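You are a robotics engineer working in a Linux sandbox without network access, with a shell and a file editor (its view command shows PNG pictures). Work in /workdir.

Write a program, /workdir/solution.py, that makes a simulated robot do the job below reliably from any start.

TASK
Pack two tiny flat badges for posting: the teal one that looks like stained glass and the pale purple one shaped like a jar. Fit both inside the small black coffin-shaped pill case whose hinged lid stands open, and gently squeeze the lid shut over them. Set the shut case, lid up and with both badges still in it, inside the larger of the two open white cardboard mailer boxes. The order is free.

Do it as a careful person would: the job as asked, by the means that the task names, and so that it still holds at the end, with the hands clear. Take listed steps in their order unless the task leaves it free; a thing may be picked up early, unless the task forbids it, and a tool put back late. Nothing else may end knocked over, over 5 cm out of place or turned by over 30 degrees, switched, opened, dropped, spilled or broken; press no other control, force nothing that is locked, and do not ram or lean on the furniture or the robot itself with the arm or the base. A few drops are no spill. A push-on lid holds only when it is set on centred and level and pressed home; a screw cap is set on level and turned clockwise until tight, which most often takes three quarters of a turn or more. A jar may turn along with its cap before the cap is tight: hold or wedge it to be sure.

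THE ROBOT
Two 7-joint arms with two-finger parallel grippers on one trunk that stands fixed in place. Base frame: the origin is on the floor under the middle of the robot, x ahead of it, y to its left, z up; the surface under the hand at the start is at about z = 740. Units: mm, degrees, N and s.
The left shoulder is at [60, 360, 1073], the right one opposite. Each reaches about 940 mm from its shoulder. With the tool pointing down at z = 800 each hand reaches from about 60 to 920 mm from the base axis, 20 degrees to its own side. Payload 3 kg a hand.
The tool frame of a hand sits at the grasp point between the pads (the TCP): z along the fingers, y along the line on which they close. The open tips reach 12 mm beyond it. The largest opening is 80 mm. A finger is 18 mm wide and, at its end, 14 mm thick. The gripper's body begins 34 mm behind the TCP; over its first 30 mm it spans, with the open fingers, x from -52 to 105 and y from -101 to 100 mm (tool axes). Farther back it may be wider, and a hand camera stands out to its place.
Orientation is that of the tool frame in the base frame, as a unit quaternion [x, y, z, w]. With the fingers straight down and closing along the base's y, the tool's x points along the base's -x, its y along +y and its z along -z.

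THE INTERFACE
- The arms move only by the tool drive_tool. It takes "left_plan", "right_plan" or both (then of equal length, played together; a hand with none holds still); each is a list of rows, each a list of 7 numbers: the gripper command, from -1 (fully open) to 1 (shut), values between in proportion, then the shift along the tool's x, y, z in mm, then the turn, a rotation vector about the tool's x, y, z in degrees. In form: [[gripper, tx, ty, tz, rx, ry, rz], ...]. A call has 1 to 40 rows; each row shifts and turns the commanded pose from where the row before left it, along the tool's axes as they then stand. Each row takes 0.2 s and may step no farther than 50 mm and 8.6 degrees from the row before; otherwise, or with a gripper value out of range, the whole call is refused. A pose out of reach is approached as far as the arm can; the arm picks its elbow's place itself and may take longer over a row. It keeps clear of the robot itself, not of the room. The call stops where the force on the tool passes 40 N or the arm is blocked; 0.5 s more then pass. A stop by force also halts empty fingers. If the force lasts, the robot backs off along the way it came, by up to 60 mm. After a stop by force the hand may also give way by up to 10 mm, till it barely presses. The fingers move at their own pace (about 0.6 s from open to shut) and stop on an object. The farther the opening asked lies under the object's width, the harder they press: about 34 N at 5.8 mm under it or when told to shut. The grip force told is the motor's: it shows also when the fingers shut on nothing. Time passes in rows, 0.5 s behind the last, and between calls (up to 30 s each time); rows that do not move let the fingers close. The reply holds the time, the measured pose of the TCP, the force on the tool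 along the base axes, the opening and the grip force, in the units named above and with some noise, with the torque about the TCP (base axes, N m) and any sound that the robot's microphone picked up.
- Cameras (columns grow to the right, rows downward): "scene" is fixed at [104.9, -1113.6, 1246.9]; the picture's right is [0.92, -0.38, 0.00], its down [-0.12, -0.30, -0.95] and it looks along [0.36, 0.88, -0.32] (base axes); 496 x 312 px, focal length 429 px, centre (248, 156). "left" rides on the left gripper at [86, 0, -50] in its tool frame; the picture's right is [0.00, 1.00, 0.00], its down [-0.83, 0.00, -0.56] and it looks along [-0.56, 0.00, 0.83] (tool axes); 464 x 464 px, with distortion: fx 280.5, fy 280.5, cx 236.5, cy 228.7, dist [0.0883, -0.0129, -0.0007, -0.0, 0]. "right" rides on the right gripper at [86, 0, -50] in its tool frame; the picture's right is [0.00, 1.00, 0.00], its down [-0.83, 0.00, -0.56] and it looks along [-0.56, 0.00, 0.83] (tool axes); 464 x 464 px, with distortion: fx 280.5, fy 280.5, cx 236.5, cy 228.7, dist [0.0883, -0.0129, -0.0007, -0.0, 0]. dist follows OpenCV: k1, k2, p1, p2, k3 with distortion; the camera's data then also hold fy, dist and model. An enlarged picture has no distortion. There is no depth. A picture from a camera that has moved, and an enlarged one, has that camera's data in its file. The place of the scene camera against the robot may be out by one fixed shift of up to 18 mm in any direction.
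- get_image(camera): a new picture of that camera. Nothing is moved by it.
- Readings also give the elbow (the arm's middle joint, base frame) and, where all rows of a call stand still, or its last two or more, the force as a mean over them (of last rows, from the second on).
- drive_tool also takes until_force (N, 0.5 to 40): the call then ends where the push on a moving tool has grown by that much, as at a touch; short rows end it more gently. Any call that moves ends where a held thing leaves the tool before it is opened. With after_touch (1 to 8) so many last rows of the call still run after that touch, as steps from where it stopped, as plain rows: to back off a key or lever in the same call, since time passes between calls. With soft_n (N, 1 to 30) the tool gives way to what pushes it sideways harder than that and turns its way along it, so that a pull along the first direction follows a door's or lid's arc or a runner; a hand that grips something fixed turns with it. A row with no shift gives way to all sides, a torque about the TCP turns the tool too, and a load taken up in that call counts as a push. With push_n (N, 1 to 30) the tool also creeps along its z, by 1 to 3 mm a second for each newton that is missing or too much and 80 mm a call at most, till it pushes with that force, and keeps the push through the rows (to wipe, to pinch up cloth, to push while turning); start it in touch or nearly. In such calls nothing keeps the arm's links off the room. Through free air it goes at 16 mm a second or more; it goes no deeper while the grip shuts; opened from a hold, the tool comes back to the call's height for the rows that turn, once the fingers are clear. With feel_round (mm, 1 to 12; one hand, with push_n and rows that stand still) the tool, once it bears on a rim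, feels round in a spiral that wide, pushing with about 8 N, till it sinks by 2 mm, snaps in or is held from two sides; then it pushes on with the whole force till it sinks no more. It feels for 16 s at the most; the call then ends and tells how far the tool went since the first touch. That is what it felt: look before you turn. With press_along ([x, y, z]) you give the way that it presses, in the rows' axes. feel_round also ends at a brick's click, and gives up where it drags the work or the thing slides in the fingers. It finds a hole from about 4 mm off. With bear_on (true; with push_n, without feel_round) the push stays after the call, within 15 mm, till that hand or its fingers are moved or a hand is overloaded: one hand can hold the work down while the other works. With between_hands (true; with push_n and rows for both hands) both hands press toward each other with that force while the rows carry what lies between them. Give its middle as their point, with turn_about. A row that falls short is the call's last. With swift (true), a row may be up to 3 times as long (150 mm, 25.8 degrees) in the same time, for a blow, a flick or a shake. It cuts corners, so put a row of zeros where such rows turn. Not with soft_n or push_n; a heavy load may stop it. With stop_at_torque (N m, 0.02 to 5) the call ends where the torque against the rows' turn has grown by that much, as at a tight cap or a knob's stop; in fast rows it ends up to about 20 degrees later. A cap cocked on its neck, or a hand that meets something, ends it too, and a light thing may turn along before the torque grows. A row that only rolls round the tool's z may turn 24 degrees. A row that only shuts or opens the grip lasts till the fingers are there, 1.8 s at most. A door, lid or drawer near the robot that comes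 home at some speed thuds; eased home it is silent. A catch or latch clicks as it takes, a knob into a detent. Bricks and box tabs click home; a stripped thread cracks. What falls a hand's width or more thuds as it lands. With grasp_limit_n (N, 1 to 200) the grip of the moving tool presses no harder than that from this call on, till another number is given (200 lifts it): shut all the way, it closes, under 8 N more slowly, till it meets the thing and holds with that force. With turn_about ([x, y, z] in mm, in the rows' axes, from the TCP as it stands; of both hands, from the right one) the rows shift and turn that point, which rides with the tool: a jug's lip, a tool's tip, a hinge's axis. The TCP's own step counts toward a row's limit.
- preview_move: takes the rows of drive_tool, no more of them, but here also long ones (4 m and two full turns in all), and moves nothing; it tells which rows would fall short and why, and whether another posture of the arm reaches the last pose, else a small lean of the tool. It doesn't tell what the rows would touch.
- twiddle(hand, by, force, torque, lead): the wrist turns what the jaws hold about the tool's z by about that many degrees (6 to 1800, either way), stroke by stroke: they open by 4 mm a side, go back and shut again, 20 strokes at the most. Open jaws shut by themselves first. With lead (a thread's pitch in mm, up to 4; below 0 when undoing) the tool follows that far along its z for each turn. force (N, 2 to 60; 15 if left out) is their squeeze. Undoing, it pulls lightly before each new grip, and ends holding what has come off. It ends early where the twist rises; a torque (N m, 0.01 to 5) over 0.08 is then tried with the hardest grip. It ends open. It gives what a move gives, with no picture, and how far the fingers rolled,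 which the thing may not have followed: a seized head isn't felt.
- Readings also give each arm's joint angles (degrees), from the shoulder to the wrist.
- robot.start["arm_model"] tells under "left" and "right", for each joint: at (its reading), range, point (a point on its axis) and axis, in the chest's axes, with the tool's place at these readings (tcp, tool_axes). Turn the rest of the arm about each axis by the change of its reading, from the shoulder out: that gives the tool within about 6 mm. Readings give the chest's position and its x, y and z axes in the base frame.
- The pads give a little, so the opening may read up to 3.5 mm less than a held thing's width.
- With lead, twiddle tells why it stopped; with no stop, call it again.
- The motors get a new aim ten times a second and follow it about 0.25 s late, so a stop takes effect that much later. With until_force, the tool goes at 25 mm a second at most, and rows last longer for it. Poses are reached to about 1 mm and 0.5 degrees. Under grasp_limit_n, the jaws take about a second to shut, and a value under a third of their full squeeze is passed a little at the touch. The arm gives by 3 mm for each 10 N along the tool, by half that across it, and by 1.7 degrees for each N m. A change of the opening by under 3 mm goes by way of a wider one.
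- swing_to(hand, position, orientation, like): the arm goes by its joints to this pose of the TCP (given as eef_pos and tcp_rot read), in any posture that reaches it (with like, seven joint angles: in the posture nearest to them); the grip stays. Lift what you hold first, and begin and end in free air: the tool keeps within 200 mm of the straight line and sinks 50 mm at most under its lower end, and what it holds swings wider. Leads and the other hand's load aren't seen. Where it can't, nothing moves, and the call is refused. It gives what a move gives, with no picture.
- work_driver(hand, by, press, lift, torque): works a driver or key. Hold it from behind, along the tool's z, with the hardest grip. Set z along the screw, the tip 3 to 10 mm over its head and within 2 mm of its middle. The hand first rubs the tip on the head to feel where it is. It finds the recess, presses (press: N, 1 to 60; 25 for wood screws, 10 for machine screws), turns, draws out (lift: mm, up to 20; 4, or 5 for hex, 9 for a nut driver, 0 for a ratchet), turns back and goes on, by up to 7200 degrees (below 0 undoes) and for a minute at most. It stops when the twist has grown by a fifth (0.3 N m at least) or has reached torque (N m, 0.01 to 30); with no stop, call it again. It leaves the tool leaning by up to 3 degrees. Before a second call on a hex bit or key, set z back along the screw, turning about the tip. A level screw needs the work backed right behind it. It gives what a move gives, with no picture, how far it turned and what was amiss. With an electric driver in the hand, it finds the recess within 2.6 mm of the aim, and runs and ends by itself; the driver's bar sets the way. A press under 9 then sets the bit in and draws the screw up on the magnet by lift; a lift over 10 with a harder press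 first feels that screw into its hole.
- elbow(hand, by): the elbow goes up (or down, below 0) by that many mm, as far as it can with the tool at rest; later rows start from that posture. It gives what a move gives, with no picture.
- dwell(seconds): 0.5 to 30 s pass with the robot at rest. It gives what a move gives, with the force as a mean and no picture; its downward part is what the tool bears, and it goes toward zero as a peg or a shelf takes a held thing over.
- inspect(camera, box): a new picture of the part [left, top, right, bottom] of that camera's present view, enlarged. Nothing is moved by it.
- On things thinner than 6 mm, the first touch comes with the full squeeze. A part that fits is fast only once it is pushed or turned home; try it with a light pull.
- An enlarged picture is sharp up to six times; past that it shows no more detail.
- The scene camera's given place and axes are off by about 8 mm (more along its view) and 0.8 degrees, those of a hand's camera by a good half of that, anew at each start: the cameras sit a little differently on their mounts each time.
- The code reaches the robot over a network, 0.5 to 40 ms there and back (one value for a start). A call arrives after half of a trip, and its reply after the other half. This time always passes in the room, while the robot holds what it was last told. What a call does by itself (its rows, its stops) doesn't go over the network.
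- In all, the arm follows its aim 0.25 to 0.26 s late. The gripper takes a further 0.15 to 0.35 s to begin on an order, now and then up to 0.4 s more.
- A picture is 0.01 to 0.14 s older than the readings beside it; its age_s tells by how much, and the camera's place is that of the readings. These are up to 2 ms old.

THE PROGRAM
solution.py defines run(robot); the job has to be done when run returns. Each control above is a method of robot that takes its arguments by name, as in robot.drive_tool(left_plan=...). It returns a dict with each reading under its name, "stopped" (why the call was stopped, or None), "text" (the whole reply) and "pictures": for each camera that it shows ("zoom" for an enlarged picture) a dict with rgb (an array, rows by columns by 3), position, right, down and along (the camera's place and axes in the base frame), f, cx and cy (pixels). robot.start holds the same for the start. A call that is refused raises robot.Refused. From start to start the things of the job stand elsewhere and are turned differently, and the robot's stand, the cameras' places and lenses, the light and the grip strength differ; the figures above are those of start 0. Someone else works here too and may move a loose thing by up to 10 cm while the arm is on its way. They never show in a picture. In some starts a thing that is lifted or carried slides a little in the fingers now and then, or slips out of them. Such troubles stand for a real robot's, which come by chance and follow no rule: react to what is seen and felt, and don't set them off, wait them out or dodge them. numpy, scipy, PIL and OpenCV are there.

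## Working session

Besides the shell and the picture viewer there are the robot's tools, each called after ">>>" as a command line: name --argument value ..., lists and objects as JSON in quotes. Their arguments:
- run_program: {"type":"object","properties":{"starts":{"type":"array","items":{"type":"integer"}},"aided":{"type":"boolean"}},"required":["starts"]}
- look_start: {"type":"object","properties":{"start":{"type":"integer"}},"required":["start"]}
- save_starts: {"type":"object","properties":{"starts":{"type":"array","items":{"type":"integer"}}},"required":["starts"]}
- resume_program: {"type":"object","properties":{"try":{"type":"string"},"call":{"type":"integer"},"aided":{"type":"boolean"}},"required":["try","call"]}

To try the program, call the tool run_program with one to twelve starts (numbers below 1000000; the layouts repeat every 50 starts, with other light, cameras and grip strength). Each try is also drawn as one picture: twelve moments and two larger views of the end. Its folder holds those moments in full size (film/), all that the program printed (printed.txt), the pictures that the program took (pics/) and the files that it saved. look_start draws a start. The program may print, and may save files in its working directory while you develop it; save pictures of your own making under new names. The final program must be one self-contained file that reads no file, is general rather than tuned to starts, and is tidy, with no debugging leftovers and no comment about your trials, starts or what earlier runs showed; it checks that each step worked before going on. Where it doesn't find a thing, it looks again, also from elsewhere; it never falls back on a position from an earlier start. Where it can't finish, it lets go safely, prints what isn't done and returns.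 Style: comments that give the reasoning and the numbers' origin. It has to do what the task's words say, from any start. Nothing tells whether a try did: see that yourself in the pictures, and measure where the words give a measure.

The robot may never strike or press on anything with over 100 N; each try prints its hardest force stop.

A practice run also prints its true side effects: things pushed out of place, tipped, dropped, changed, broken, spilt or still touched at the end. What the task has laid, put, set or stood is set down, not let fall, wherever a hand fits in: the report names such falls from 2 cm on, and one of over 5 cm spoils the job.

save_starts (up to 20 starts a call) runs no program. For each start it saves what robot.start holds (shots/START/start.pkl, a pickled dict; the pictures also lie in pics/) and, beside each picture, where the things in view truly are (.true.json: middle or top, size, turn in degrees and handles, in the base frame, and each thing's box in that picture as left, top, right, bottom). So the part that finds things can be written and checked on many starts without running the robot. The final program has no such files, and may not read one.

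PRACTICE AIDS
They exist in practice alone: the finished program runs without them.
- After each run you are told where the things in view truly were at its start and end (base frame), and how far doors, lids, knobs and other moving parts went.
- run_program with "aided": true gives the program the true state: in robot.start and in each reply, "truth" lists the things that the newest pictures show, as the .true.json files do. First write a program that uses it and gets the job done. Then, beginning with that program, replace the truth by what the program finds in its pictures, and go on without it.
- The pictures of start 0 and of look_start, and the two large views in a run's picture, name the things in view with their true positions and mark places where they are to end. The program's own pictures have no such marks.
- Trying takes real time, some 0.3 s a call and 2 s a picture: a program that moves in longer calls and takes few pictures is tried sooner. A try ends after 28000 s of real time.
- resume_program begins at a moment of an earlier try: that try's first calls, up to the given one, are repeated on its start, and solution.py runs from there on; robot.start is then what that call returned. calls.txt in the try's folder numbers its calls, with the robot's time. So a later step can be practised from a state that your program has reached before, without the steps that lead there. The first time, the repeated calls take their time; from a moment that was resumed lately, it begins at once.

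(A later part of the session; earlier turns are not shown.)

```bash
cd /workdir && cat src/c_find.py
```

```text
# ---------------------------------------------------------------- the pill case

# Measured by triangulation from close pictures. In the case's frame +y points to the coffin's
# head and +x to its front, the side with the catch; the hinge runs along the back of the leg.
CASE_OUTLINE = np.array([(-10.2, -45.9), (10.7, -43.4), (20.6, 19.3),
                         (10.6, 46.4), (-9.3, 44.1), (-22.2, 8.3)])
CASE_CAVITY = np.array([(-7.8, -43.1), (8.5, -41.2), (18.0, 19.1),
                        (8.9, 43.7), (-7.5, 41.8), (-19.6, 8.1)])
CASE_FLOOR, CASE_RIM, CASE_TOP = 3.0, 15.3, 20.4
HINGE_AT, HINGE_AXIS = np.array([-11.5, -38.1, 15.1]), heading(101.6)
LID_OPEN = 115.0  # the hinge's stop


def case_parts(case):
    """The corners of the tray and of the lid; case is (x, y, z, yaw, angle of the lid)."""
    swing = Rotation.from_rotvec(-case[4] * HINGE_AXIS, degrees=True).as_matrix()
    lid = (prism(CASE_OUTLINE, CASE_RIM + 0.2, CASE_TOP) - HINGE_AT) @ swing.T + HINGE_AT
    return [placed(prism(CASE_OUTLINE, 0, CASE_RIM), case), placed(lid, case)]


def darkness(view, point):
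    """0 for the ground's grey round point, 1 for black. The case's glossy walls mirror the table
    at a third of its brightness; on this scale they count as mostly dark."""
    grid = Grid.around(point, 75, 3.0)
    near = view.flatten(view.grey, grid, point[2])[view.flat_clear(grid, point[2])]
    ground = max(np.percentile(near if len(near) > 100 else view.grey, 75), 20)
    return (np.log(2 / (np.maximum(view.grey / ground, 0.15) + 1)) / np.log(2 / 1.15)).astype(np.float32)


def fit_case(views, guess, reaches=(4, 2.5, 1.5)):
    """The case's place from its black outline, and the share of it that the pictures bear out."""
    return fit_outline(case_parts, guess, (8, 8, 0, 8, 0), views,
                       lambda view: darkness(view, guess), 0.1, reaches)


def case_shows(view, case):
    """Whether the case is at this spot: its outline is darker 2 mm inside than 2 mm outside.
    That holds for over half of it even in the hand's shadow, and by chance for a third at most."""
    parts = case_parts(case)
    mix, normal = outline_of(view, parts, False)
    points = mix @ np.vstack(parts)
    pixels, out = view.project(points), normal * 2 / view.mm_per_pixel(case[:3])
    inner, outer = cv2.remap(blurred(darkness(view, case), 0.7), np.float32([pixels - out, pixels + out]),
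                             None, cv2.INTER_LINEAR)
    shown = view.shows(points)
    return ((inner > 0.3) & (inner > outer + 0.1) & shown).sum() > 0.42 * shown.sum()


def nearest_views(views, point, count):
    showing = [view for view in views if view.shows(point + block((-40, 40), (-40, 40), [0])).all()]
    return sorted(showing, key=lambda view: np.linalg.norm(view.place - point))[:count]


def match_case(views, middle, reach, lids):
    """The place within reach of middle where the case's silhouette stands out best."""
    cell, half, rim = 2.0, 90, middle[2] + CASE_RIM
    grid, stamp = Grid.around(middle, reach + half, cell), Grid.around(middle, half, cell)
    layers = [view.flatten(darkness(view, middle) * view.clear, grid, rim) for view in views]
    best = (-np.inf, None)
    for lid, yaw in itertools.product(lids, range(0, 360, 10)):
        parts, total = case_parts(np.r_[middle, yaw, lid]), 0
        for view, layer in zip(views, layers):
            inside = stamp.covered([view.shadow(part, rim) for part in parts])
            ring = grown(inside, 4) & ~inside
            pattern = (inside / inside.sum() - ring / ring.sum()).astype(np.float32)
            total = total + cv2.matchTemplate(layer, pattern, cv2.TM_CCORR)
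        if total.max() > best[0]:
            shift = np.array(np.unravel_index(total.argmax(), total.shape)) * cell - reach
            best = (total.max(), np.r_[middle[:2] + shift, middle[2], yaw, lid])
    return best[1]


def find_case(views, lids, near=None, floor=TABLE):
    """The case anywhere in these pictures, or within 120 mm of near; None if it is not there."""
    grid = HeightMap.grid if near is None else Grid.around(near, 120, 2.0)
    total, count = 0, 0
    for view in views:
        clear = view.flat_clear(grid, floor + CASE_RIM)
        layer = -np.log(view.grey + 20)
        total = total + clear * view.flatten(layer - np.median(layer[view.clear]), grid, floor + CASE_RIM)
        count = count + clear
    dark = total / np.maximum(count, 1)
    # A dark patch some 50 mm across, with lighter surroundings.
    patch = (blurred(dark, 6) - blurred(dark, 20)) * (count >= min(3, len(views)))
    peaks = np.argwhere((patch == ndimage.maximum_filter(patch, 25)) & (patch > 0.1))
    best = (0.6, None)
    for peak in sorted(peaks, key=lambda p: -patch[tuple(p)])[:8]:
        middle = np.r_[grid.point(peak), floor]
        close = nearest_views(views, middle, 4)
        if close:
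            case, support = fit_case(close, match_case(close, middle, 44, lids), (9, 5, 3, 1.5))
            if support > best[0]:
                best = (support, case)
    return best[1]


# ---------------------------------------------------------------- the mailer

# The larger mailer's inside, from close pictures. The smaller one is only 62 wide and 30 deep.
BOX_LENGTH, BOX_WIDTH, BOX_DEPTH = 155.5, 103.7, 66.0
BOX_FLAP = 46.0  # length of the dust flaps on its short walls
FLAP_LEANS = {-1: 35.0, 1: 6.0}  # how far they lean outward, at the -x and the +x end


def rectangle(length, width, z):
    return np.array([(-1, -1, 0), (1, -1, 0), (1, 1, 0), (-1, 1, 0)]) * [length / 2, width / 2, 0] + z * UP


def box_parts(box):
    """The floor and the inner edge of the rim; box is (x, y, z of its floor, yaw of its length)."""
    return [placed(rectangle(BOX_LENGTH, BOX_WIDTH, up), box) for up in (0, BOX_DEPTH)]


def brownness(view):
    rgb = view.rgb.astype(np.float32) + 12
    return np.log(rgb[..., 0] / rgb[..., 2])


def fit_box(views, guess, reaches=(8, 4, 2, 1.5)):
    """The box's place from what shows of its brown floor between its white walls."""
    return fit_outline(box_parts, guess, (8, 8, 2, 5), views, brownness, 0.15, reaches, common=True)


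def find_box(views, heights):
    """The large mailer: a rim of its size in the height map, white, round a brown floor."""
    grid = heights.grid
    levels = (heights.levels > TABLE + BOX_DEPTH - 6) & (heights.levels < TABLE + BOX_DEPTH + 45)
    edges, zs = heights.edges[levels], heights.levels[levels]
    stamp, guesses = Grid.around((0, 0), 101, grid.cell), []
    for yaw in range(0, 180, 3):
        outer, inner = (stamp.covered([placed(rectangle(BOX_LENGTH + more, BOX_WIDTH + more, 0), (0, 0, 0, yaw))])
                        for more in (6, -4))
        rim = (outer & ~inner).astype(np.float32)
        score = cv2.filter2D(edges.max(axis=0), -1, rim / rim.sum(), borderType=cv2.BORDER_CONSTANT)
        for peak in np.argwhere((score == ndimage.maximum_filter(score, 21)) & (score > 0.1)):
            guesses.append((score[tuple(peak)], *grid.point(peak), yaw, np.argwhere(rim) + peak - 50))
    tried, best = [], (0.5, None)
    for _, x, y, yaw, cells in sorted(guesses, key=lambda guess: -guess[0]):
        if len(tried) == 8 or any(np.hypot(x - a, y - b) < 15 and abs(wrapped(yaw - c, 180)) < 15
                                  for a, b, c in tried):
            continue
        tried.append((x, y, yaw))
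        rows, columns = np.clip(cells, 0, np.array(grid.shape) - 1).T
        rim = zs[edges[:, rows, columns].sum(axis=1).argmax()]
        close = nearest_views(views, np.array([x, y, rim]), 4)
        if close:
            box, support = fit_box(close, (x, y, rim - BOX_DEPTH, yaw))
            if support > best[0]:
                best = (support, box)
    if best[1] is None:
        return None
    return max(best[1], best[1] + [0, 0, 0, 180], key=lambda box: flap_contrast(views, box))


def flap_tip(end):
    """The free edge of the dust flap on one end, in the box's frame."""
    out, up = BOX_FLAP * heading(90 - FLAP_LEANS[end])[:2]
    return block([end * (BOX_LENGTH / 2 + out)], (-BOX_WIDTH / 2, BOX_WIDTH / 2), [BOX_DEPTH + up])


def flap_contrast(views, box):
    """How clearly the pictures show the free edge of the far-leaning flap where box has it."""
    total = 0.0
    for view in nearest_views(views, box[:3] + BOX_DEPTH * UP, 8):
        pixels = view.project(placed(np.linspace(*flap_tip(-1), 30)[3:-3], box))
        normal = (pixels[-1] - pixels[0])[::-1] * [1, -1] / np.linalg.norm(pixels[-1] - pixels[0])
        strips = np.float32([pixels + out * normal for out in np.arange(-3.5, 4)])
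        colours = cv2.remap(np.log(blurred(view.rgb, 0.6) + 20), strips, None, cv2.INTER_LINEAR)
        steps = np.linalg.norm(colours[3:] - colours[:-3], axis=2)
        total += min(np.percentile(steps, 25, axis=1).max(), 0.25)  # a weak edge in all beats a strong one
    return total


def box_ends():
    """The short walls and their flaps as thin plates, in the box's frame."""
    plates = []
    for end in FLAP_LEANS:
        rim = block([end * BOX_LENGTH / 2], (-BOX_WIDTH / 2, BOX_WIDTH / 2), [BOX_DEPTH])
        plates += [np.vstack([rim, rim - BOX_DEPTH * UP]), np.vstack([rim, flap_tip(end)])]
    return [np.vstack([plate, plate + [np.sign(plate[0, 0]), 0, 0]]) for plate in plates]


# ---------------------------------------------------------------- the badges

TEAL, JAR = "teal badge", "jar badge"
# Their colours against the table's, as logarithms, and by how much light and camera change them:
# brightness, green over red, blue over green, and the scatter of red over blue. The last is large
# for the teal badge's teal and orange panes, the third for the jar's lavender.
BADGE_COLOUR = {TEAL: ((-0.52, 0.04, -0.095, 0.17), (0.28, 0.06, 0.07, 0.11)),
                JAR: ((-0.09, -0.01, 0.14, 0.035), (0.25, 0.04, 0.06, 0.04))}


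def badge_parts(badge):
    """Both are 24 long and 19 wide: one an oval 3 thick, the other an octagon 2 thick."""
    return [placed(block((-12, 12), (-9.5, 9.5), (0, 3)), badge)]


def log_colours(view, grid, z):
    """The picture laid on the level z, smoothed so that near and far pictures come out alike."""
    scale = (view.place[2] - z) / view.lens[0, 0]
    return np.log(view.flatten(blurred(view.rgb, 0.5 * grid.cell / scale), grid, z) + 15)


def unlikeness(kind, colours, cell):
    """How far the 16 mm disc round each cell is from a badge's colours; under 1 it may be one."""
    weights = disc(8 / cell) / disc(8 / cell).sum()
    red, green, blue = cv2.split(cv2.filter2D(colours, -1, weights))
    square = cv2.filter2D((colours[..., 0] - colours[..., 2]) ** 2, -1, weights)
    scatter = np.sqrt(np.maximum(square - (red - blue) ** 2, 0))
    usual, leeway = BADGE_COLOUR[kind]
    seen = np.dstack([(red + green + blue) / 3, green - red, blue - green, scatter])
    return np.sqrt((((seen - usual) / leeway) ** 4).sum(axis=2))


def measure_badge(view, near, floor):
    """The place of the badge within 8 mm of near, and how cleanly it stands out (1 at best).
    Its print is full of fine detail; the table and the shadows on it have none."""
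    cell = 0.5
    grid = Grid.around(near, 28, cell)
    points = grid.point(np.indices(grid.shape).transpose(1, 2, 0))
    radius = np.linalg.norm(points - near[:2], axis=2)
    colours = log_colours(view, grid, floor + 1.2)
    fine = max(1.2, 1.5 * view.mm_per_pixel(np.r_[near[:2], floor]))
    detail = blurred(np.linalg.norm(colours - blurred(colours, fine / cell), axis=2), 0.6 / cell)
    busy = detail > max(0.45 * np.percentile(detail[radius < 12], 70), 0.03)  # 0.03 is above the grain
    busy = cv2.morphologyEx(busy.astype(np.uint8), cv2.MORPH_CLOSE, disc(2.5 / cell))
    inside, ring = radius < 10.5, (radius > 14.5) & (radius < 18)
    score = cv2.filter2D(busy.astype(np.float32), -1, inside / inside.sum() - ring / ring.sum())
    score = blurred(score, 1 / cell) * (radius < 8)
    middle = points[np.unravel_index(score.argmax(), score.shape)]
    patch = ndimage.binary_fill_holes(busy & (np.linalg.norm(points - middle, axis=2) < 15.5))
    patch = points[ndimage.binary_opening(patch, disc(3 / cell))]
    if len(patch) < 10:
        return np.r_[middle, floor, 0], 0.0
    # Seen at a slant, the badge's 2.5 mm side adds to its length toward the camera.
    slant = (middle - view.place[:2]) / (view.place[2] - floor) * 2.5
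    spread = np.cov(patch.T) - 2.6 * np.outer(slant, slant) / max(np.linalg.norm(slant), 1e-6)
    return np.r_[patch.mean(axis=0), floor, bearing(np.linalg.eigh(spread)[1][:, 1])], score.max()


def find_badge(views, kind, near=None, reach=150, floor=TABLE):
    """Where most of the pictures show this badge, anywhere or within reach of near; else None."""
    cell = 2.0
    grid = HeightMap.grid if near is None else Grid.around(near, reach + 30, cell)
    sightings = []
    for view in views:
        ground = cv2.medianBlur(view.flatten(view.rgb, grid, floor + 1), 31).astype(np.float32)
        unlike = unlikeness(kind, log_colours(view, grid, floor + 1) - np.log(ground + 15), cell)
        unlike[grown(~view.flat_clear(grid, floor), 12 / cell)] = np.inf
        labels, count = ndimage.label(unlike < 1.3)
        patches = sorted(range(1, count + 1), key=lambda label: -np.sum(labels == label))
        for centre in ndimage.center_of_mass(unlike < 1.3, labels, patches[:4]):
            badge, score = measure_badge(view, grid.point(centre), floor)
            if score > 0.5 and grid.read(unlike, badge) < 1.3:
                sightings.append(np.r_[badge, score])
    if not sightings:
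        return None
    sightings = np.array(sightings)
    together = np.linalg.norm(sightings[:, None, :2] - sightings[:, :2], axis=2) < 4
    group = sightings[together[np.argmax(together @ sightings[:, 4])]]
    if len(group) < min(2, len(views)):
        return None
    yaw = np.angle(np.exp(2j * np.radians(group[:, 3])).sum(), deg=True) / 2
    return np.r_[np.median(group[:, :3], axis=0), yaw]


def change(before, after, gone):
    """How much each pixel differs from an earlier picture from the same spot, from 0 to 1.
    Parts that are known to be gone are painted out of the earlier one."""
    emptied = cv2.inpaint(before.rgb, before.silhouette(gone).astype(np.uint8), 3, cv2.INPAINT_TELEA)
    onto = after.plane(HeightMap.grid, TABLE) @ np.linalg.inv(before.plane(HeightMap.grid, TABLE))
    emptied = cv2.warpPerspective(emptied, onto, after.size, borderMode=cv2.BORDER_REPLICATE)
    old, new = (np.log(blurred(rgb, 1) + 15) for rgb in (emptied, after.rgb))
    old += blurred(np.clip(new - old, -0.3, 0.3), 25)  # the exposure differs
    beyond = np.maximum(new - cv2.dilate(old, disc(1)), cv2.erode(old, disc(1)) - new)
    return np.minimum(np.linalg.norm(np.maximum(beyond, 0), axis=2) / 0.3, 1)


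def find_fallen(earlier, gone, views, known, heights):
    """A badge that lies on some other thing, or face down: a spot of its size that is new since
    the earlier pictures and is none of the known parts. None if there is no such spot."""
    grid, total, count = heights.grid, 0, 0
    points = np.dstack([grid.point(np.indices(grid.shape).transpose(1, 2, 0)), heights.top])
    for before, after in zip(earlier, views):
        pixels = after.project(points).astype(np.float32)
        usable = cv2.remap(np.float32(after.clear & ~grown(after.silhouette(known), 4)), pixels, None,
                           cv2.INTER_NEAREST)
        total += usable * cv2.remap(change(before, after, gone), pixels, None, cv2.INTER_LINEAR)
        count += usable
    changed = total / np.maximum(count, 2)
    radius = np.linalg.norm(np.indices((27, 27)) - 13, axis=0) * grid.cell
    inside, ring = radius < 9, (radius > 17) & (radius < 25)
    score = cv2.filter2D(changed, -1, inside / inside.sum() - ring / ring.sum())
    if score.max() < 0.5:
        return None
    peak = points[np.unravel_index(score.argmax(), score.shape)]
    patch = points[(changed > 0.5) & (np.linalg.norm(points[..., :2] - peak[:2], axis=2) < 16)]
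    floor = np.median(patch[:, 2]) - 2  # the map shows the badge's top
    return np.r_[patch[:, :2].mean(axis=0), floor if floor > TABLE + 5 else TABLE,
                 bearing(np.linalg.eigh(np.cov(patch[:, :2].T))[1][:, 1])]


def lies_in(case, kind, view):
    """Whether the case's black tray shows a third of this badge's area in the badge's colours."""
    grid, z = Grid.around(case, 70, 1.0), case[2] + CASE_FLOOR + 3
    colours, clear = log_colours(view, grid, z), view.flat_clear(grid, z)
    light = colours.mean(axis=2)
    colours -= np.median(colours[clear & (light >= np.median(light[clear]))], axis=0)
    tray = grid.covered([placed(prism(CASE_CAVITY, 0, 0), case)]) & clear
    lavender = colours[..., 2] - colours[..., 1] > 0.06
    bright = colours.mean(axis=2) > (-0.6 if kind == JAR else -1.0)
    return (tray & bright & (lavender if kind == JAR else True)).sum() > 110
```

```bash
cd /workdir && cat src/d_plan.py src/e_hand.py
```

```text
# ---------------------------------------------------------------- poses and room

# From the arm's model: the last joint's axis lies 207 mm behind the TCP, the wrist 88 mm beside
# it, and the wrist gets at most 719 mm from the shoulder.
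WRIST_BEHIND, WRIST_BESIDE, ARM_LENGTH = 207.0, 88.0, 719.0


@dataclass(frozen=True)
class Pose:
    """A pose of a hand: its TCP, the angles of pointing_down, and the fingers' opening."""

    tcp: np.ndarray
    yaw: float = 0.0
    pitch: float = 0.0
    roll: float = 0.0
    gap: float = 80.0

    @cached_property
    def axes(self):
        return pointing_down(self.yaw, self.pitch, self.roll)

    def points(self, tool_points):
        return tool_points @ self.axes.T + self.tcp

    def at(self, spot):
        """This pose, which is given in a thing's own frame, when the thing stands at spot."""
        return replace(self, tcp=placed(self.tcp, spot), yaw=self.yaw + spot[3])

    def raised(self, by):
        return replace(self, tcp=self.tcp + by * UP)

    def at_height(self, z):
        return self.raised(z - self.tcp[2])

    def upright(self):
        """The pose with the fingers straight down and the wrist where it is."""
        return Pose(self.tcp - WRIST_BEHIND * self.axes[:, 2] * [1, 1, 0], self.yaw, gap=self.gap)

    def mixed(self, other, share):
        """The pose that share of the way to other, with other's opening."""
        return Pose(*[(1 - share) * getattr(self, key) + share * getattr(other, key)
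                      for key in ("tcp", "yaw", "pitch", "roll")], other.gap)

    def steps(self, goal, length):
        """Poses on the straight way to goal, at most length and 8 degrees (a row's limit) apart."""
        swing = sum(abs(getattr(goal, key) - getattr(self, key)) for key in ("yaw", "pitch", "roll"))
        count = max(1, int(np.ceil(max(np.linalg.norm(goal.tcp - self.tcp) / length, swing / 8))))
        return [self.mixed(goal, (k + 1) / count) for k in range(count)]


def camera_at(place, yaw, pitch):
    return Pose(place - pointing_down(yaw, pitch) @ CAMERA_AT, yaw, pitch)


def filled(ranges):
    """Points all through a block, 8 mm apart across and 18 along the fingers."""
    return block(*[np.linspace(a, b, int(np.ceil(abs(b - a) / pitch)) + 1)
                   for (a, b), pitch in zip(ranges, (8, 8, 18))])


@lru_cache(maxsize=None)
def hand_points(gap):
    return np.vstack([filled(ranges) for ranges in hand_blocks(gap)])


def distance_to(part):
    """A function that tells how far points are from a convex part; it errs on the near side."""
    faces = np.unique(ConvexHull(part).equations.round(4), axis=0)
    return lambda points: (points @ faces[:, :3].T + faces[:, 3]).max(axis=1)


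class Room:
    """How much room there is beside the things of the height map, and round some loose parts."""

    def __init__(self, heights):
        self.grid, self.levels, self.solids, self.floor = heights.grid, heights.levels, [], TABLE
        # The map is good to 3 mm in height.
        self.free = np.array([self.inside(heights.top <= z - 3) for z in self.levels]
                             + [np.full(self.grid.shape, 100)], np.uint8)
        self.table = self.inside(heights.bare)

    def inside(self, mask):
        return np.minimum(cv2.distanceTransform(mask.astype(np.uint8), cv2.DIST_L2, 5) * self.grid.cell, 100)

    def beside(self, parts, floor=TABLE):
        """This room with those parts in it, for work on a surface at the height floor."""
        room = copy.copy(self)
        room.solids, room.floor = self.solids + [distance_to(part) for part in parts], floor
        return room

    def around(self, points):
        # What stands under 7 mm high on the floor is print, shadow or as flat.
        level = np.searchsorted(self.levels, np.maximum(points[:, 2], self.floor + 11)) - 1
        level[points[:, 2] > self.levels[-1] + 6] = -1
        rows, columns = np.clip(np.rint(self.grid.index(points)).astype(int), 0,
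                                np.array(self.grid.shape) - 1).T
        room = float(self.free[level, rows, columns].min())
        return min([room] + [solid(points).min() for solid in self.solids if room > 0])

    def clearance(self, *poses):
        return min(self.around(pose.points(hand_points(round(pose.gap)))) for pose in poses)

    def on_table(self, points):
        """How far these points, which stand on the table, are from anything but bare table."""
        return min(float(self.grid.read(self.table, points).min()), self.around(points))


# ---------------------------------------------------------------- ways to do each step


@dataclass(frozen=True)
class Way:
    """The poses that a step takes, in the frame of the thing handled. The drawback counts
    against the way's room, in mm."""

    drawback: float
    poses: tuple

    def at(self, spot):
        return [pose.at(spot) for pose in self.poses]


def tip_at(point, yaw, pitch=0.0, roll=0.0, gap=80.0, across=0.0):
    """The pose with the fingertips at point: their middle, or the spot so far across from it."""
    return Pose(point - pointing_down(yaw, pitch, roll) @ [0, across, TIP], yaw, pitch, roll, gap)


def badge_ways():
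    """Across its width a badge is held best; gripped askew, it turns square to the pads.
    A lean takes the gripper's body away from a tall neighbour and the camera over it."""
    for yaw, pitch, gap in itertools.product(range(0, 360, 15), (0, -6, 6, -13, 13, -20), (38, 29)):
        askew = abs(wrapped(yaw, 180))
        drawback = min(askew / 5, 4 + (90 - askew) / 5) + abs(pitch) / 2 + (38 - gap) / 3
        yield Way(drawback, (tip_at(5.5 * abs(np.sin(np.radians(pitch))) * UP, yaw, pitch, gap=gap),))


def squeezing(side, gap, out=0.0):
    """The hand astride the open case and rolled by 25 degrees: the low finger backs the front
    wall 8 mm above the table, the high one folds the lid over and ends on top of it."""
    return tip_at(np.array([20.0, 15.0, 8.0]) + out * heading(5), 5 - 90 * side, 0, 25 * side, gap,
                  side * gap / 2)


def hook_ways():
    """One finger of the open hand in the widest part of the tray, where it fits at any yaw.
    The gripper's body then reaches only 54 mm beyond it."""
    tray, lid = map(distance_to, case_parts((0, 0, 0, 0, LID_OPEN)))
    for yaw, side, roll, pitch in itertools.product(range(0, 360, 15), (1, -1), (0, 12), (0, -15)):
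        pose = tip_at(np.array([-1.0, 10.0, 9.0]), yaw, pitch, side * roll, 80, side * (40 + PAD / 2))
        other_finger = pose.points(filled(finger_blocks(80)[0 if side > 0 else 3]))
        if lid(pose.points(hand_points(80))).min() > 4 and tray(other_finger).min() > 10:
            yield Way(roll / 4 - pitch / 4, (pose,))


BADGE_WAYS = sorted(badge_ways(), key=lambda way: way.drawback)
# The fingers close along the case, where they have room to let go; from the front the camera sees in.
LAY_WAYS = [Way(drawback, (tip_at(np.array([-0.3, 5.0, CASE_FLOOR]), yaw, gap=26),))
            for drawback, yaw in ((0, 180), (4, 0))]
SQUEEZE_WAYS = [Way(0, (squeezing(side, 80, 3), squeezing(side, 56), squeezing(side, 32)))
                for side in (1, -1)]
# One pad lies flat on the front wall of the leg, the other meets the back shoulder right opposite.
LIFT_WAYS = [Way(0, (tip_at(np.array([-2.1, 5.1, 10.0]), yaw, gap=58),)) for yaw in (81, -99)]
# Opened to 41 inside the tray, the fingers fill its narrow ends but for 1.5 mm a side, and steer it.
# Their tips stay 9.5 mm up, clear of two badges.
CAGE_WAYS = [Way(drawback, tuple(tip_at(np.array([0.7, 2.0, 9.5]), yaw, gap=gap) for gap in (20, 41)))
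             for drawback, yaw in ((0, 180), (2, 0))]
HOOK_WAYS = list(hook_ways())


def open_ways(ways, spot, hands, room, margin=5.0):
    """Each (score, hand, way) that can be done with that margin when the thing is at spot."""
    for way in ways:
        poses = way.at(spot)
        able = [hand for hand in hands if hand.reaches(*poses)]
        if able and (clearance := room.clearance(*poses)) >= margin:
            # The first 6 mm of room count threefold, and more than 16 make a way no better.
            score = min(clearance, 16) + 2 * min(clearance, 6) - way.drawback
            yield from ((score, hand, way) for hand in able)


def is_open(*arguments):
    return next(open_ways(*arguments), None) is not None


def spots_round(spot, reach, turns):
    """Spots for a thing on the table, the nearest first; a degree counts as half a mm."""
    steps = np.arange(-reach, reach + 1, 12.0)
    moves = block(steps, steps, turns)
    for dx, dy, dyaw in moves[np.argsort(np.hypot(*moves.T[:2]) + np.abs(moves[:, 2]) / 2)]:
        yield np.r_[spot[0] + dx, spot[1] + dy, TABLE, spot[3] + dyaw, spot[4:]]


def along(outline, pace):
    """Points all along a closed outline."""
    ends = zip(outline, np.roll(outline, -1, axis=0))
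    return np.vstack([np.linspace(a, b, int(np.linalg.norm(b - a) / pace) + 2) for a, b in ends])


CASE_FOOT = along(prism(CASE_OUTLINE, 0, 0)[:6], 6.0)


def stow_ways(box, load, slid, hand):
    """Each (score, pose in the box's frame) that sets the held case into the box.

    The gripper's body is longer than the box, so it comes to rest across the rim, with the case
    1 cm over the floor. Camera and motor then have to fit between the two flaps.
    """
    ends = [distance_to(plate) for plate in box_ends()]
    points = np.vstack([hand_points(46), load.shape + [slid, 0, 0]])
    for yaw, pitch, shift in itertools.product((0, 180), (0, 3, 6, 9), range(-40, 41, 2)):
        pose = Pose(np.array([shift, 0.0, 0.0]), yaw, pitch, gap=46)
        pose = pose.raised(BOX_DEPTH - pose.points(block((-21, 21), [0], [-34]))[:, 2].min())
        spare = min(hand.spare_reach(pose.at(box).raised(up)) for up in (0, 150))
        if spare > 2 and (room := min(end(pose.points(points)).min() for end in ends)) > 0:
            yield room + min(spare, 12) / 3 - pitch / 5, pose


def plan_drag(case, options, room, turns, will_do):
    """How to slide the open case over bare table to the nearest spot that will do, by one of
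    the options (hand, way): that option and the spots on the way, or None."""
    lid = along(case_parts((0, 0, 0, 0, LID_OPEN))[1][:6], 12.0)
    # Where it stands the map may show less room than the 4 mm asked for on the way.
    foot_room, lid_room = min(room.on_table(placed(CASE_FOOT, case)), 4), min(room.around(placed(lid, case)), 4)
    for goal in spots_round(case, 180, turns) if options else ():
        if room.on_table(placed(CASE_FOOT, goal)) < 10 or not will_do(goal):
            continue
        for via in ((case + goal) / 2, np.r_[goal[:3], case[3:]]):
            track = np.vstack([np.linspace(case, via, 12), np.linspace(via, goal, 12)])
            if all(room.on_table(placed(CASE_FOOT, spot)) >= foot_room
                   and room.around(placed(lid, spot)) >= lid_room for spot in track):
                for hand, way in options:
                    poses = [way.poses[-1].at(spot) for spot in track]
                    if hand.reaches(*poses) and room.clearance(*poses) >= 4:
                        return hand, way, (via, goal)
    return None


# ---------------------------------------------------------------- the hands

# Where each camera looks the table over from, at z = 1090: x, y, and the tool's yaw and pitch.
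# The spots lie about 100 mm apart and out of line, so that edges of any direction show parallax.
SURVEY = {
    "left": ((330, 200, -20, 15), (420, 90, 0, 25), (340, -30, -20, 12), (480, -20, 20, 18),
             (520, 130, 0, 25), (620, 70, -20, 18), (620, 230, -70, 25), (740, 70, -110, 25),
             (740, 210, -90, 25), (500, 280, -50, 20)),
    "right": ((330, -400, 20, 15), (420, -290, 0, 25), (340, -150, 25, 12), (450, -50, 45, 18),
              (540, -130, 0, 25), (560, -270, -20, 18), (650, -160, 20, 15), (750, -130, 110, 25),
              (780, -300, 95, 25), (650, -400, 60, 22), (500, -450, 30, 20)),
}


@dataclass
class Load:
    """What a hand holds: its name, the way it was taken, where from, its corners in the tool
    frame, the opening under which it cannot be between the pads, and a picture of the grip."""

    name: str
    way: Way
    origin: np.ndarray
    shape: np.ndarray
    least_gap: float
    picture: View
    unsure: bool = False  # it has slid or knocked against something, and must be taken anew

    def slid(self, view):
        """How far it has slid along the tool's x since the grip, by the pattern on its top;
        None if that pattern no longer shows. The oval badge may also roll between the pads."""
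        def pattern(view, half, rolled):
            log = np.log(view.rgb.astype(np.float32) + 10)
            log += 2 * (log - log.mean(axis=2, keepdims=True))  # gloss changes the tint the least
            return view.flatten(log - blurred(log, 4), Grid(-half, half, 0.5), self.shape[:, 2].min(),
                                axes=view.axes @ turn("z", rolled), origin=view.tcp)

        half = (0.35 * np.ptp(self.shape[:, :2], axis=0)).clip(0, 20)
        field = pattern(view, half + [14, 2], 0)
        match = np.max([cv2.matchTemplate(field, pattern(self.picture, half, rolled), cv2.TM_CCOEFF_NORMED)
                        for rolled in range(-24, 25, 6)], axis=(0, 2))
        return match.argmax() * 0.5 - 14 if match.max() > 0.35 else None


class Dropped(Stuck):
    """The hand's load has left the fingers."""

    def __init__(self, load, where):
        super().__init__(f"the {load.name} slipped out of the fingers")
        self.load, self.where = load, where


class Hand:
    """One arm with its gripper and its camera."""

    def __init__(self, robot, name):
        self.robot, self.name = robot, name
        self.side = 1 if name == "left" else -1
        self.shoulder = np.add(robot.start["chest position"], robot.start["arm_model"][name]["point"][0])
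        self.rest = Pose(np.array([420.0, 480.0 * self.side, 1080.0]))
        self.mount, self.load = None, None
        self.read(robot.start)
        self.aim = self.pose

    def read(self, reply):
        axes = Rotation.from_quat(reply[f"{self.name}_tcp_rot"]).as_matrix()
        yaw, pitch, roll = Rotation.from_matrix(axes @ np.diag([-1, 1, -1])).as_euler("ZYX", degrees=True)
        self.pose = self.unwound(Pose(np.array(reply[f"{self.name}_eef_pos"], float), yaw, pitch, -roll,
                                      reply[f"{self.name}_finger_gap"]))

    def easy_yaw(self, point):
        """The tool's yaw with the last joint in the middle of its range of 164 degrees each way."""
        return bearing(point - self.shoulder) - 45 * self.side

    def unwound(self, pose):
        middle = self.easy_yaw(pose.tcp)
        return replace(pose, yaw=middle + wrapped(pose.yaw - middle))

    def spare_reach(self, pose):
        """How many mm the arm has to spare at pose; below 0 also if the last joint lacks range."""
        if abs(wrapped(pose.yaw - self.easy_yaw(pose.tcp))) > 142:
            return -100.0
        along = pose.axes[:, 2]
        back = self.shoulder - pose.tcp + WRIST_BEHIND * along
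        return ARM_LENGTH - np.hypot(back @ along, np.linalg.norm(np.cross(back, along)) - WRIST_BESIDE)

    def reaches(self, *poses):
        return all(self.spare_reach(pose) > 10 for pose in poses)

    def drive(self, *goals, step=45.0, **options):
        """Move straight through the goals, step mm a row, and come to rest. Gives the reply."""
        rows, last = [], self.aim
        for goal in goals:
            grip = 1.0 if self.load else float(np.clip(1 - goal.gap / 40, -1, 1))
            for pose in last.steps(self.unwound(goal), step):
                spin = Rotation.from_matrix(last.axes.T @ pose.axes).as_rotvec(degrees=True)
                rows.append([grip, *map(float, last.axes.T @ (pose.tcp - last.tcp)), *map(float, spin)])
                last = pose
            rows.append([grip] + [0.0] * 6)  # the arm follows a row late and would cut the corner
        for first in range(0, len(rows), 40):
            reply = self.robot.drive_tool(**{f"{self.name}_plan": rows[first:first + 40]}, **options)
            if reply["stopped"]:
                break
        self.read(reply)
        # Rows count from the commanded pose, which the readings miss by a millimetre either way.
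        arrived = np.linalg.norm(self.pose.tcp - last.tcp) < 10 and abs(self.pose.yaw - last.yaw) < 3
        trusted = np.linalg.norm(self.pose.tcp - last.tcp) < 2.5 and not reply["stopped"]
        self.aim = replace(self.pose.mixed(last, 0.5 * trusted), gap=last.gap)
        if self.load and self.pose.gap < self.load.least_gap:
            load, self.load = self.load, None
            raise Dropped(load, self.pose.tcp)
        if not arrived and not (reply["stopped"] and "until_force" in options):
            raise Stuck(f"the {self.name} hand did not get to {last.tcp.round()}")
        return reply

    def ease(self, goal):
        """Go to goal at 25 mm/s, ready to stop at a touch; 3 N is five times the force's noise."""
        if self.drive(goal, step=5, until_force=3)["stopped"]:
            if self.load:
                self.load.unsure = True
            raise Stuck(f"the {self.name} hand met something at {self.pose.tcp.round()}")

    def touch_down(self, goal, early):
        """Feel for what the hand should come to rest on at goal, or up to early mm above it."""
        self.ease(goal.raised(early + 2))
        if not self.drive(goal.raised(-6), step=0.4, until_force=2)["stopped"]:
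            raise Stuck(f"the {self.name} hand found nothing to rest on at {goal.tcp.round()}")

    def set_gap(self, gap, **options):
        """Move only the fingers. They may begin up to 0.75 s late."""
        self.drive(*[replace(self.aim, gap=gap)] * 2, **options)

    def grip(self, name, way, spot, parts, force, gaps):
        """Shut on the thing at spot; the opening must then lie within gaps."""
        self.set_gap(0, grasp_limit_n=force)
        gap = self.pose.gap
        if not gaps[0] < gap < gaps[1]:
            self.set_gap(way.poses[0].gap)
            raise Stuck(f"the fingers shut to {gap} mm, which is not the {name}")
        shape = (np.vstack(parts) - self.pose.tcp) @ self.pose.axes
        self.load = Load(name, way, spot, shape, gaps[0], self.look())
        self.aim = replace(self.aim, gap=gap)

    def release(self):
        """Open by 5.5 mm: clear of the pads' give, and no wider, for there are walls near."""
        self.load = None
        self.set_gap(self.pose.gap + 5.5)

    def look(self):
        picture = self.robot.get_image(camera=self.name)["pictures"][self.name]
        mount = np.zeros(6) if self.mount is None else self.mount
        view = View(picture, mount, self.pose.tcp, self.pose.axes, self.pose.gap)
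        if self.load:
            view.hide(self.load.shape)
        return view

    def survey(self, shift):
        """Pictures from this hand's survey spots, all moved by shift. They go far above all things."""
        views = []
        for x, y, yaw, pitch in SURVEY[self.name]:
            self.drive(camera_at(np.array([x, y, 1090.0]) + shift, yaw, pitch))
            views.append(self.look())
        self.drive(self.rest)
        if self.mount is None:
            self.mount = calibrate(views)
        if self.mount is None:
            raise Stuck(f"the {self.name} camera's pictures show too little to calibrate it")
        return views
```

```bash
cd /workdir && cat src/f_job.py
```

```text
# ---------------------------------------------------------------- the job

CASE = "pill case"
HOVER = 77.0  # this far above a grip, the camera's axis meets the thing
LOW_HOVER = 30.0


class Job:
    """What is known of the things, and the steps that pack them."""

    def __init__(self, robot):
        self.left, self.right = Hand(robot, "left"), Hand(robot, "right")
        self.hands = [self.right, self.left]  # the right one first: the mailer is on its side
        self.room = self.case = self.box = None
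        self.loose = {TEAL: None, JAR: None}  # the badges that are not in the case, and their spots
        self.shut = self.boxed = False
        self.missing = {}  # where things were last seen that are no longer there
        self.fallen = set()  # badges that were found only as a change in the pictures
        self.first_look = None  # the first survey's pictures, and the loose parts in them
        self.vain_surveys = 0
        self.approach, self.failed = None, []  # the step's ways and tool yaw; those that went wrong

    # ------------------------------------------------------------ looking

    def survey(self):
        """Look the whole table over. If that leaves something unfound, the next survey does so
        from other spots."""
        shift = np.array([(0, 0, 0), (-35, 40, 20), (-20, -40, -20)][self.vain_surveys])
        for hand in self.hands:
            self.cross(hand, hand.rest)
        views = self.left.survey(shift) + self.right.survey(shift * [1, -1, 1])
        self.case = find_case(views, [0 if self.shut else LID_OPEN])
        self.loose = {kind: find_badge(views, kind) for kind in self.loose}
        heights = HeightMap(views, self.loose_parts())
        self.room, self.box, self.missing = Room(heights), find_box(views, heights), {}
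        for kind, badge in self.loose.items():
            if badge is None and self.first_look and not shift.any():
                self.loose[kind] = find_fallen(*self.first_look, views, self.loose_parts(), heights)
                self.fallen.add(kind)
        self.first_look = self.first_look or (views, self.loose_parts())
        self.vain_surveys = self.vain_surveys + 1 if self.unknown() else 0

    def unknown(self):
        things = {CASE: self.case, "mailer": self.box, **self.loose}
        held = [hand.load.name for hand in self.hands if hand.load]
        return [name for name, spot in things.items() if spot is None and name not in held]

    def loose_parts(self, but=None):
        parts = [] if self.case is None or but == CASE else case_parts(self.case)
        return parts + [part for kind, badge in self.loose.items() if badge is not None and kind != but
                        for part in badge_parts(badge)]

    def room_for(self, name, floor=TABLE):
        return self.room.beside(self.loose_parts(but=name), floor)

    def spot(self, name):
        return self.case if name == CASE else self.loose[name]

    def lose(self, name, near):
        self.note(name, None)
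        self.missing[name] = near
        self.fallen.discard(name)

    def note(self, name, spot):
        if name == CASE:
            self.case = spot
        else:
            self.loose[name] = spot

    def sight(self, name, views, near):
        """Where the pictures show a badge or the case, at or round near; else None."""
        if name != CASE:
            badge, score = measure_badge(views[0], near, near[2])
            if len(views) > 1 or score < 0.6:
                badge = find_badge(views, name, near)
            # One picture gives the turn of so round a thing to 10 degrees; the grip forgives 30.
            if badge is not None and len(views) == 1 and abs(wrapped(badge[3] - near[3], 180)) < 30:
                badge[3] = near[3]
            return badge
        case, support = fit_case(views, near)
        if support < 0.7:
            other = find_case(views, [near[4]], near, near[2])
            if other is not None and fit_case(views, other)[1] > support:
                return other
        return case if support > 0.5 else None

    def check_on(self, name, hand, spot):
        """Measure a thing from where the hand is now. Gives the picture."""
        view = hand.look()
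        self.note(name, self.sight(name, [view], spot))
        if self.spot(name) is None:
            self.lose(name, spot)
        return view

    def look_round(self, name):
        """Look for a thing from three sides round where it was."""
        near = self.missing.pop(name)
        hand = max(self.hands, key=lambda hand: (bool(hand.load), hand.spare_reach(
            Pose(near[:3], hand.easy_yaw(near[:3])))))
        views, toward = [], bearing(hand.shoulder - near[:3])
        for side, away in ((-70, 70), (0, 110), (70, 70)):
            place = np.r_[near[:2], 1030] + away * heading(toward + side)
            self.go(hand, camera_at(place, toward + 180 + side, 12))
            views.append(hand.look())
        self.note(name, self.sight(name, views, near))

    # ------------------------------------------------------------ moving

    def cross(self, hand, goal):
        """Up, across at the lowest height that leaves 15 mm of room all round, and down to goal."""
        goal = hand.unwound(goal)
        gap = hand.aim.gap if hand.load else goal.gap
        points = np.vstack([hand_points(round(gap))] + ([hand.load.shape] if hand.load else []))
        room = self.room and self.room_for(None)
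        for z in itertools.count(min(hand.aim.tcp[2], goal.tcp[2]), 15):
            route = [pose.at_height(max(z, pose.tcp[2])) for pose in (hand.aim, goal)]
            if not hand.reaches(*route[0].steps(route[1], 45)):  # a leaning hand swings the wrist wide
                route[1:1] = [pose.upright() for pose in route]
            poses = [pose for a, b in zip(route, route[1:]) for pose in a.steps(b, 15)]
            if not room or all(room.around(pose.raised(-15).points(points)) >= 15 for pose in poses):
                break
        step = 30 if hand.load else 45
        hand.drive(*route, step=step)
        hand.drive(goal, step=25)

    def go(self, hand, goal):
        for other in self.hands:
            if other is not hand and np.linalg.norm(other.pose.tcp - other.rest.tcp) > 20:
                self.cross(other, other.rest)
        self.cross(hand, goal)

    def options(self, name, ways, spot, hands, margin):
        """Each (hand, way) that has room, the best first. One that went wrong before comes later:
        another yaw gives another view, with the glare and the shadows elsewhere."""
        def merit(option):
            score, _, way = option
            return score - 3 * sum(tried is ways and abs(wrapped(way.at(spot)[0].yaw - yaw)) < 30
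                                   for tried, yaw in filter(None, self.failed))

        options = open_ways(ways, spot, hands, self.room_for(name, spot[2]), margin)
        return [option[1:] for option in sorted(options, key=merit, reverse=True)]

    def choose(self, name, ways, spot, hands, margin=5.0):
        for hand, way in self.options(name, ways, spot, hands, margin):
            return hand, way
        raise Stuck(f"no hand has room at the {name}")

    def home_in(self, name, hand, ways, way):
        """Come down over a thing. It is measured from where the camera sees it best, and just
        before the fingers get there a last look makes sure of it. Gives its spot and that look."""
        spot = self.spot(name)
        self.go(hand, way.at(spot)[0].raised(HOVER))
        self.approach = (ways, hand.aim.yaw)
        if name in self.fallen:  # it does not stand out from its ground; the grip will tell
            return spot, None
        self.check_on(name, hand, spot)
        seen = self.spot(name)
        if seen is None or np.linalg.norm(seen[:2] - spot[:2]) > 5 or abs(wrapped(seen[3] - spot[3])) > 4:
            raise Stuck(f"the {name} is not where it was")
        hand.ease(way.at(seen)[0].raised(LOW_HOVER))
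        view = hand.look()
        if not (case_shows(view, seen) if name == CASE else measure_badge(view, seen, seen[2])[1] > 0.5):
            self.lose(name, seen)
            raise Stuck(f"the {name} is no longer under the hand")
        return seen, view

    def rise(self, hand, by=HOVER):
        """Straight up, slowly at first, while the fingers are among things."""
        hand.drive(hand.aim.raised(25), step=8)
        hand.drive(hand.aim.raised(by - 25), step=20)

    # ------------------------------------------------------------ the steps

    def suits(self, case, margin):
        """Whether all that is left to do can be done with the case at this spot."""
        needs = [(LIFT_WAYS, [self.right])] + [(SQUEEZE_WAYS, self.hands)] * (not self.shut)
        if not all(is_open(ways, case, hands, self.room, margin) for ways, hands in needs):
            return False
        return all(self.packers(kind, case, margin) for kind in self.loose)

    def packers(self, kind, case, margin=5.0):
        """The hands that can bring this badge into the case at that spot."""
        holders = [hand for hand in self.hands if hand.load and hand.load.name == kind]
        hands = [hand for hand in holders or self.hands if is_open(LAY_WAYS, case, [hand], self.room, margin)]
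        if holders or not hands:
            return hands
        room = self.room.beside(case_parts(case), self.loose[kind][2])
        return [hand for hand in hands if is_open(BADGE_WAYS, self.loose[kind], [hand], room, 2.0)]

    def slide_case(self):
        """Slide the open case to where there is room to work on it. If the fingers cannot get in
        along it, one finger first pulls it out of its corner, and it may turn as it comes."""
        room = self.room_for(CASE)

        def steerable(spot):
            return np.linalg.norm(spot[:2] - self.case[:2]) > 20 and all(
                is_open(CAGE_WAYS, spot + [0, 0, 0, turned, 0], self.hands, room, 15) for turned in (-20, 0, 20))

        for ways, turns, will_do in ((CAGE_WAYS, range(-120, 121, 15), lambda spot: self.suits(spot, 12)),
                                     (HOOK_WAYS, [0], steerable)):
            plan = plan_drag(self.case, self.options(CASE, ways, self.case, self.hands, 4.0)[:12],
                             room, turns, will_do)
            if plan:
                break
        else:
            raise Stuck("there is no free way to slide the case along")
        hand, way, track = plan
        case, _ = self.home_in(CASE, hand, ways, way)
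        entry, pulling = way.at(case)[0], way.at(case)[-1]
        hand.ease(entry)
        hand.set_gap(pulling.gap)
        for spot in track:
            hand.ease(way.at(spot)[-1])
            self.case = spot
        hand.set_gap(entry.gap)
        self.rise(hand)
        self.check_on(CASE, hand, self.case)

    def pick_badge(self, kind):
        hand, way = self.choose(kind, BADGE_WAYS, self.loose[kind], self.packers(kind, self.case), 2.0)
        badge, _ = self.home_in(kind, hand, BADGE_WAYS, way)
        self.lose(kind, badge)  # if the grip fails, it has to be looked for
        hand.touch_down(way.at(badge)[0], early=2 if badge[2] == TABLE else 6)
        # 10 N hold 3 g with ease. A badge is 16 to 24 mm between the pads, less their give.
        hand.grip(kind, way, badge, badge_parts(badge), 10, (13, 27))
        del self.missing[kind]
        self.rise(hand, 40)

    def lay_badge(self, hand):
        kind = hand.load.name
        _, way = self.choose(CASE, LAY_WAYS, self.case, [hand])
        case, view = self.home_in(CASE, hand, LAY_WAYS, way)
        slid = hand.load.slid(view)
        if slid is None or abs(slid) > 4:
            hand.load.unsure = True
            raise Stuck(f"the {kind} has slid in the fingers")
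        # The badge has 5 mm to spare each way and the fingers 3, so they share the correction.
        pose = way.at(case)[0]
        pose = replace(pose, tcp=pose.tcp - pose.axes[:, 0] * slid / 3)
        hand.touch_down(pose, early=7)  # it may come to lie on the other badge
        hand.release()
        del self.loose[kind]
        self.rise(hand)
        view = self.check_on(CASE, hand, case)
        if self.case is not None and not lies_in(self.case, kind, view):
            self.lose(kind, case[:4])
            raise Stuck(f"the {kind} does not show in the case")

    def squeeze_lid(self):
        hand, way = self.choose(CASE, SQUEEZE_WAYS, self.case, self.hands)
        case, _ = self.home_in(CASE, hand, SQUEEZE_WAYS, way)
        side = np.sign(way.poses[0].roll)
        hand.ease(way.at(case)[0])
        # The low finger stays put while the other closes in small steps; the catch takes near 36.
        for gap in (72, 65, 58, 52, 47, 42, 38, 34, 31, 28):
            pose = squeezing(side, gap).at(case)
            clicked = "click" in hand.drive(pose, pose, step=2, grasp_limit_n=12)["text"]
            if clicked:
                break
        hand.set_gap(hand.pose.gap + 10)
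        self.rise(hand)
        self.check_on(CASE, hand, np.r_[case[:4], 0])
        if self.case is None:
            self.missing[CASE] = np.r_[case[:4], 0 if clicked else LID_OPEN]
        self.shut = clicked
        if not clicked:
            raise Stuck("the lid did not click")

    def lift_case(self):
        reachable = is_open(LIFT_WAYS, self.case, [self.right], self.room)
        hand, way = self.choose(CASE, LIFT_WAYS, self.case, [self.right] if reachable else self.hands, 2.0)
        case, _ = self.home_in(CASE, hand, LIFT_WAYS, way)
        hand.ease(way.at(case)[0])
        hand.grip(CASE, way, case, case_parts(case), 20, (30, 46))  # it is 40.6 wide there
        self.case = None
        self.rise(hand, 40)

    def stow_case(self, hand):
        def best_pose(slid):
            options = list(stow_ways(self.box, hand.load, slid, hand))
            if not options:
                raise Stuck("the hand cannot bring the case into the mailer")
            return max(options, key=lambda option: option[0])[1].at(self.box)

        slid = 0.0
        for height in (125, 80):  # the case over the flaps, and between them
            pose = best_pose(slid).raised(height)
            self.go(hand, pose) if height == 125 else hand.ease(pose)
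            view = hand.look()
            box, support = fit_box([view], self.box)
            if support < 0.5 or np.linalg.norm(box[:2] - self.box[:2]) > 8:
                self.box = None
                raise Stuck("the mailer is not where it was")
            self.box, slid = box, hand.load.slid(view)
            if slid is None or abs(slid) > 10:
                hand.load.unsure = True
                raise Stuck("the case has slid in the fingers")
        pose = best_pose(slid)
        hand.ease(pose.raised(55))
        hand.touch_down(pose, early=6)
        hand.release()
        self.rise(hand, 125)
        self.boxed = True

    def put_down(self, hand):
        """Set the load on free table, near where it was taken from."""
        load = hand.load
        foot = CASE_FOOT if load.name == CASE else np.zeros((1, 3))
        room = self.room_for(load.name)
        for spot in spots_round(load.origin, 240, (0, -45, 45, 90)):
            if (room.on_table(placed(foot, spot)) > (15 if load.name == CASE else 35)
                    and is_open([load.way], spot, [hand], room, 12)
                    and (load.name != CASE or self.suits(spot, 12))):
                break
        else:
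            spot = load.origin
        pose = load.way.at(spot)[0]
        self.go(hand, pose.raised(40))
        hand.touch_down(pose, early=20)
        hand.release()
        hand.set_gap(pose.gap)
        self.note(load.name, spot)
        self.rise(hand)
        self.check_on(load.name, hand, spot)

    def next_step(self):
        holder = next((hand for hand in self.hands if hand.load), None)
        if self.missing:
            self.look_round(next(iter(self.missing)))
        elif holder and (self.unknown() or holder.load.unsure):
            self.put_down(holder)
        elif self.unknown():
            if self.vain_surveys == 3:
                raise Stuck("not found: " + ", ".join(self.unknown()))
            self.survey()
        elif holder and holder.load.name == CASE:
            self.stow_case(holder) if holder is self.right else self.put_down(holder)
        elif holder:
            self.lay_badge(holder) if self.packers(holder.load.name, self.case) else self.put_down(holder)
        elif self.shut:
            self.lift_case()
        elif not self.suits(self.case, 5):
            self.slide_case()
        elif self.loose:
            self.pick_badge(next(iter(self.loose)))
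        else:
            self.squeeze_lid()

    def finish(self):
        """Work until the case is in the mailer. After a setback the hand backs off, and the next
        step follows from what is known then."""
        for _ in range(60):
            self.approach = None
            try:
                self.next_step()
            except Stuck as why:
                print(f"Setback: {why}.")
                self.failed.append(self.approach)
                if isinstance(why, Dropped):
                    self.lose(why.load.name, np.r_[why.where[:2], TABLE, why.load.origin[3:]])
            if self.boxed or len(self.failed) > 15:
                return

    def clear_hands(self):
        for hand in self.hands:
            try:
                if hand.load:
                    self.put_down(hand)
                self.cross(hand, hand.rest)
            except Stuck as why:
                print(f"Could not clear the {hand.name} hand: {why}.")


def run(robot):
    job = Job(robot)
    job.finish()
    job.clear_hands()
    undone = [f"the {kind} is not in the case" for kind in job.loose]
    undone += ["the lid is not shut"] * (not job.shut) + ["the case is not in the mailer"] * (not job.boxed)
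    print("Not done: " + "; ".join(undone) + "." if undone else "Done.")
```

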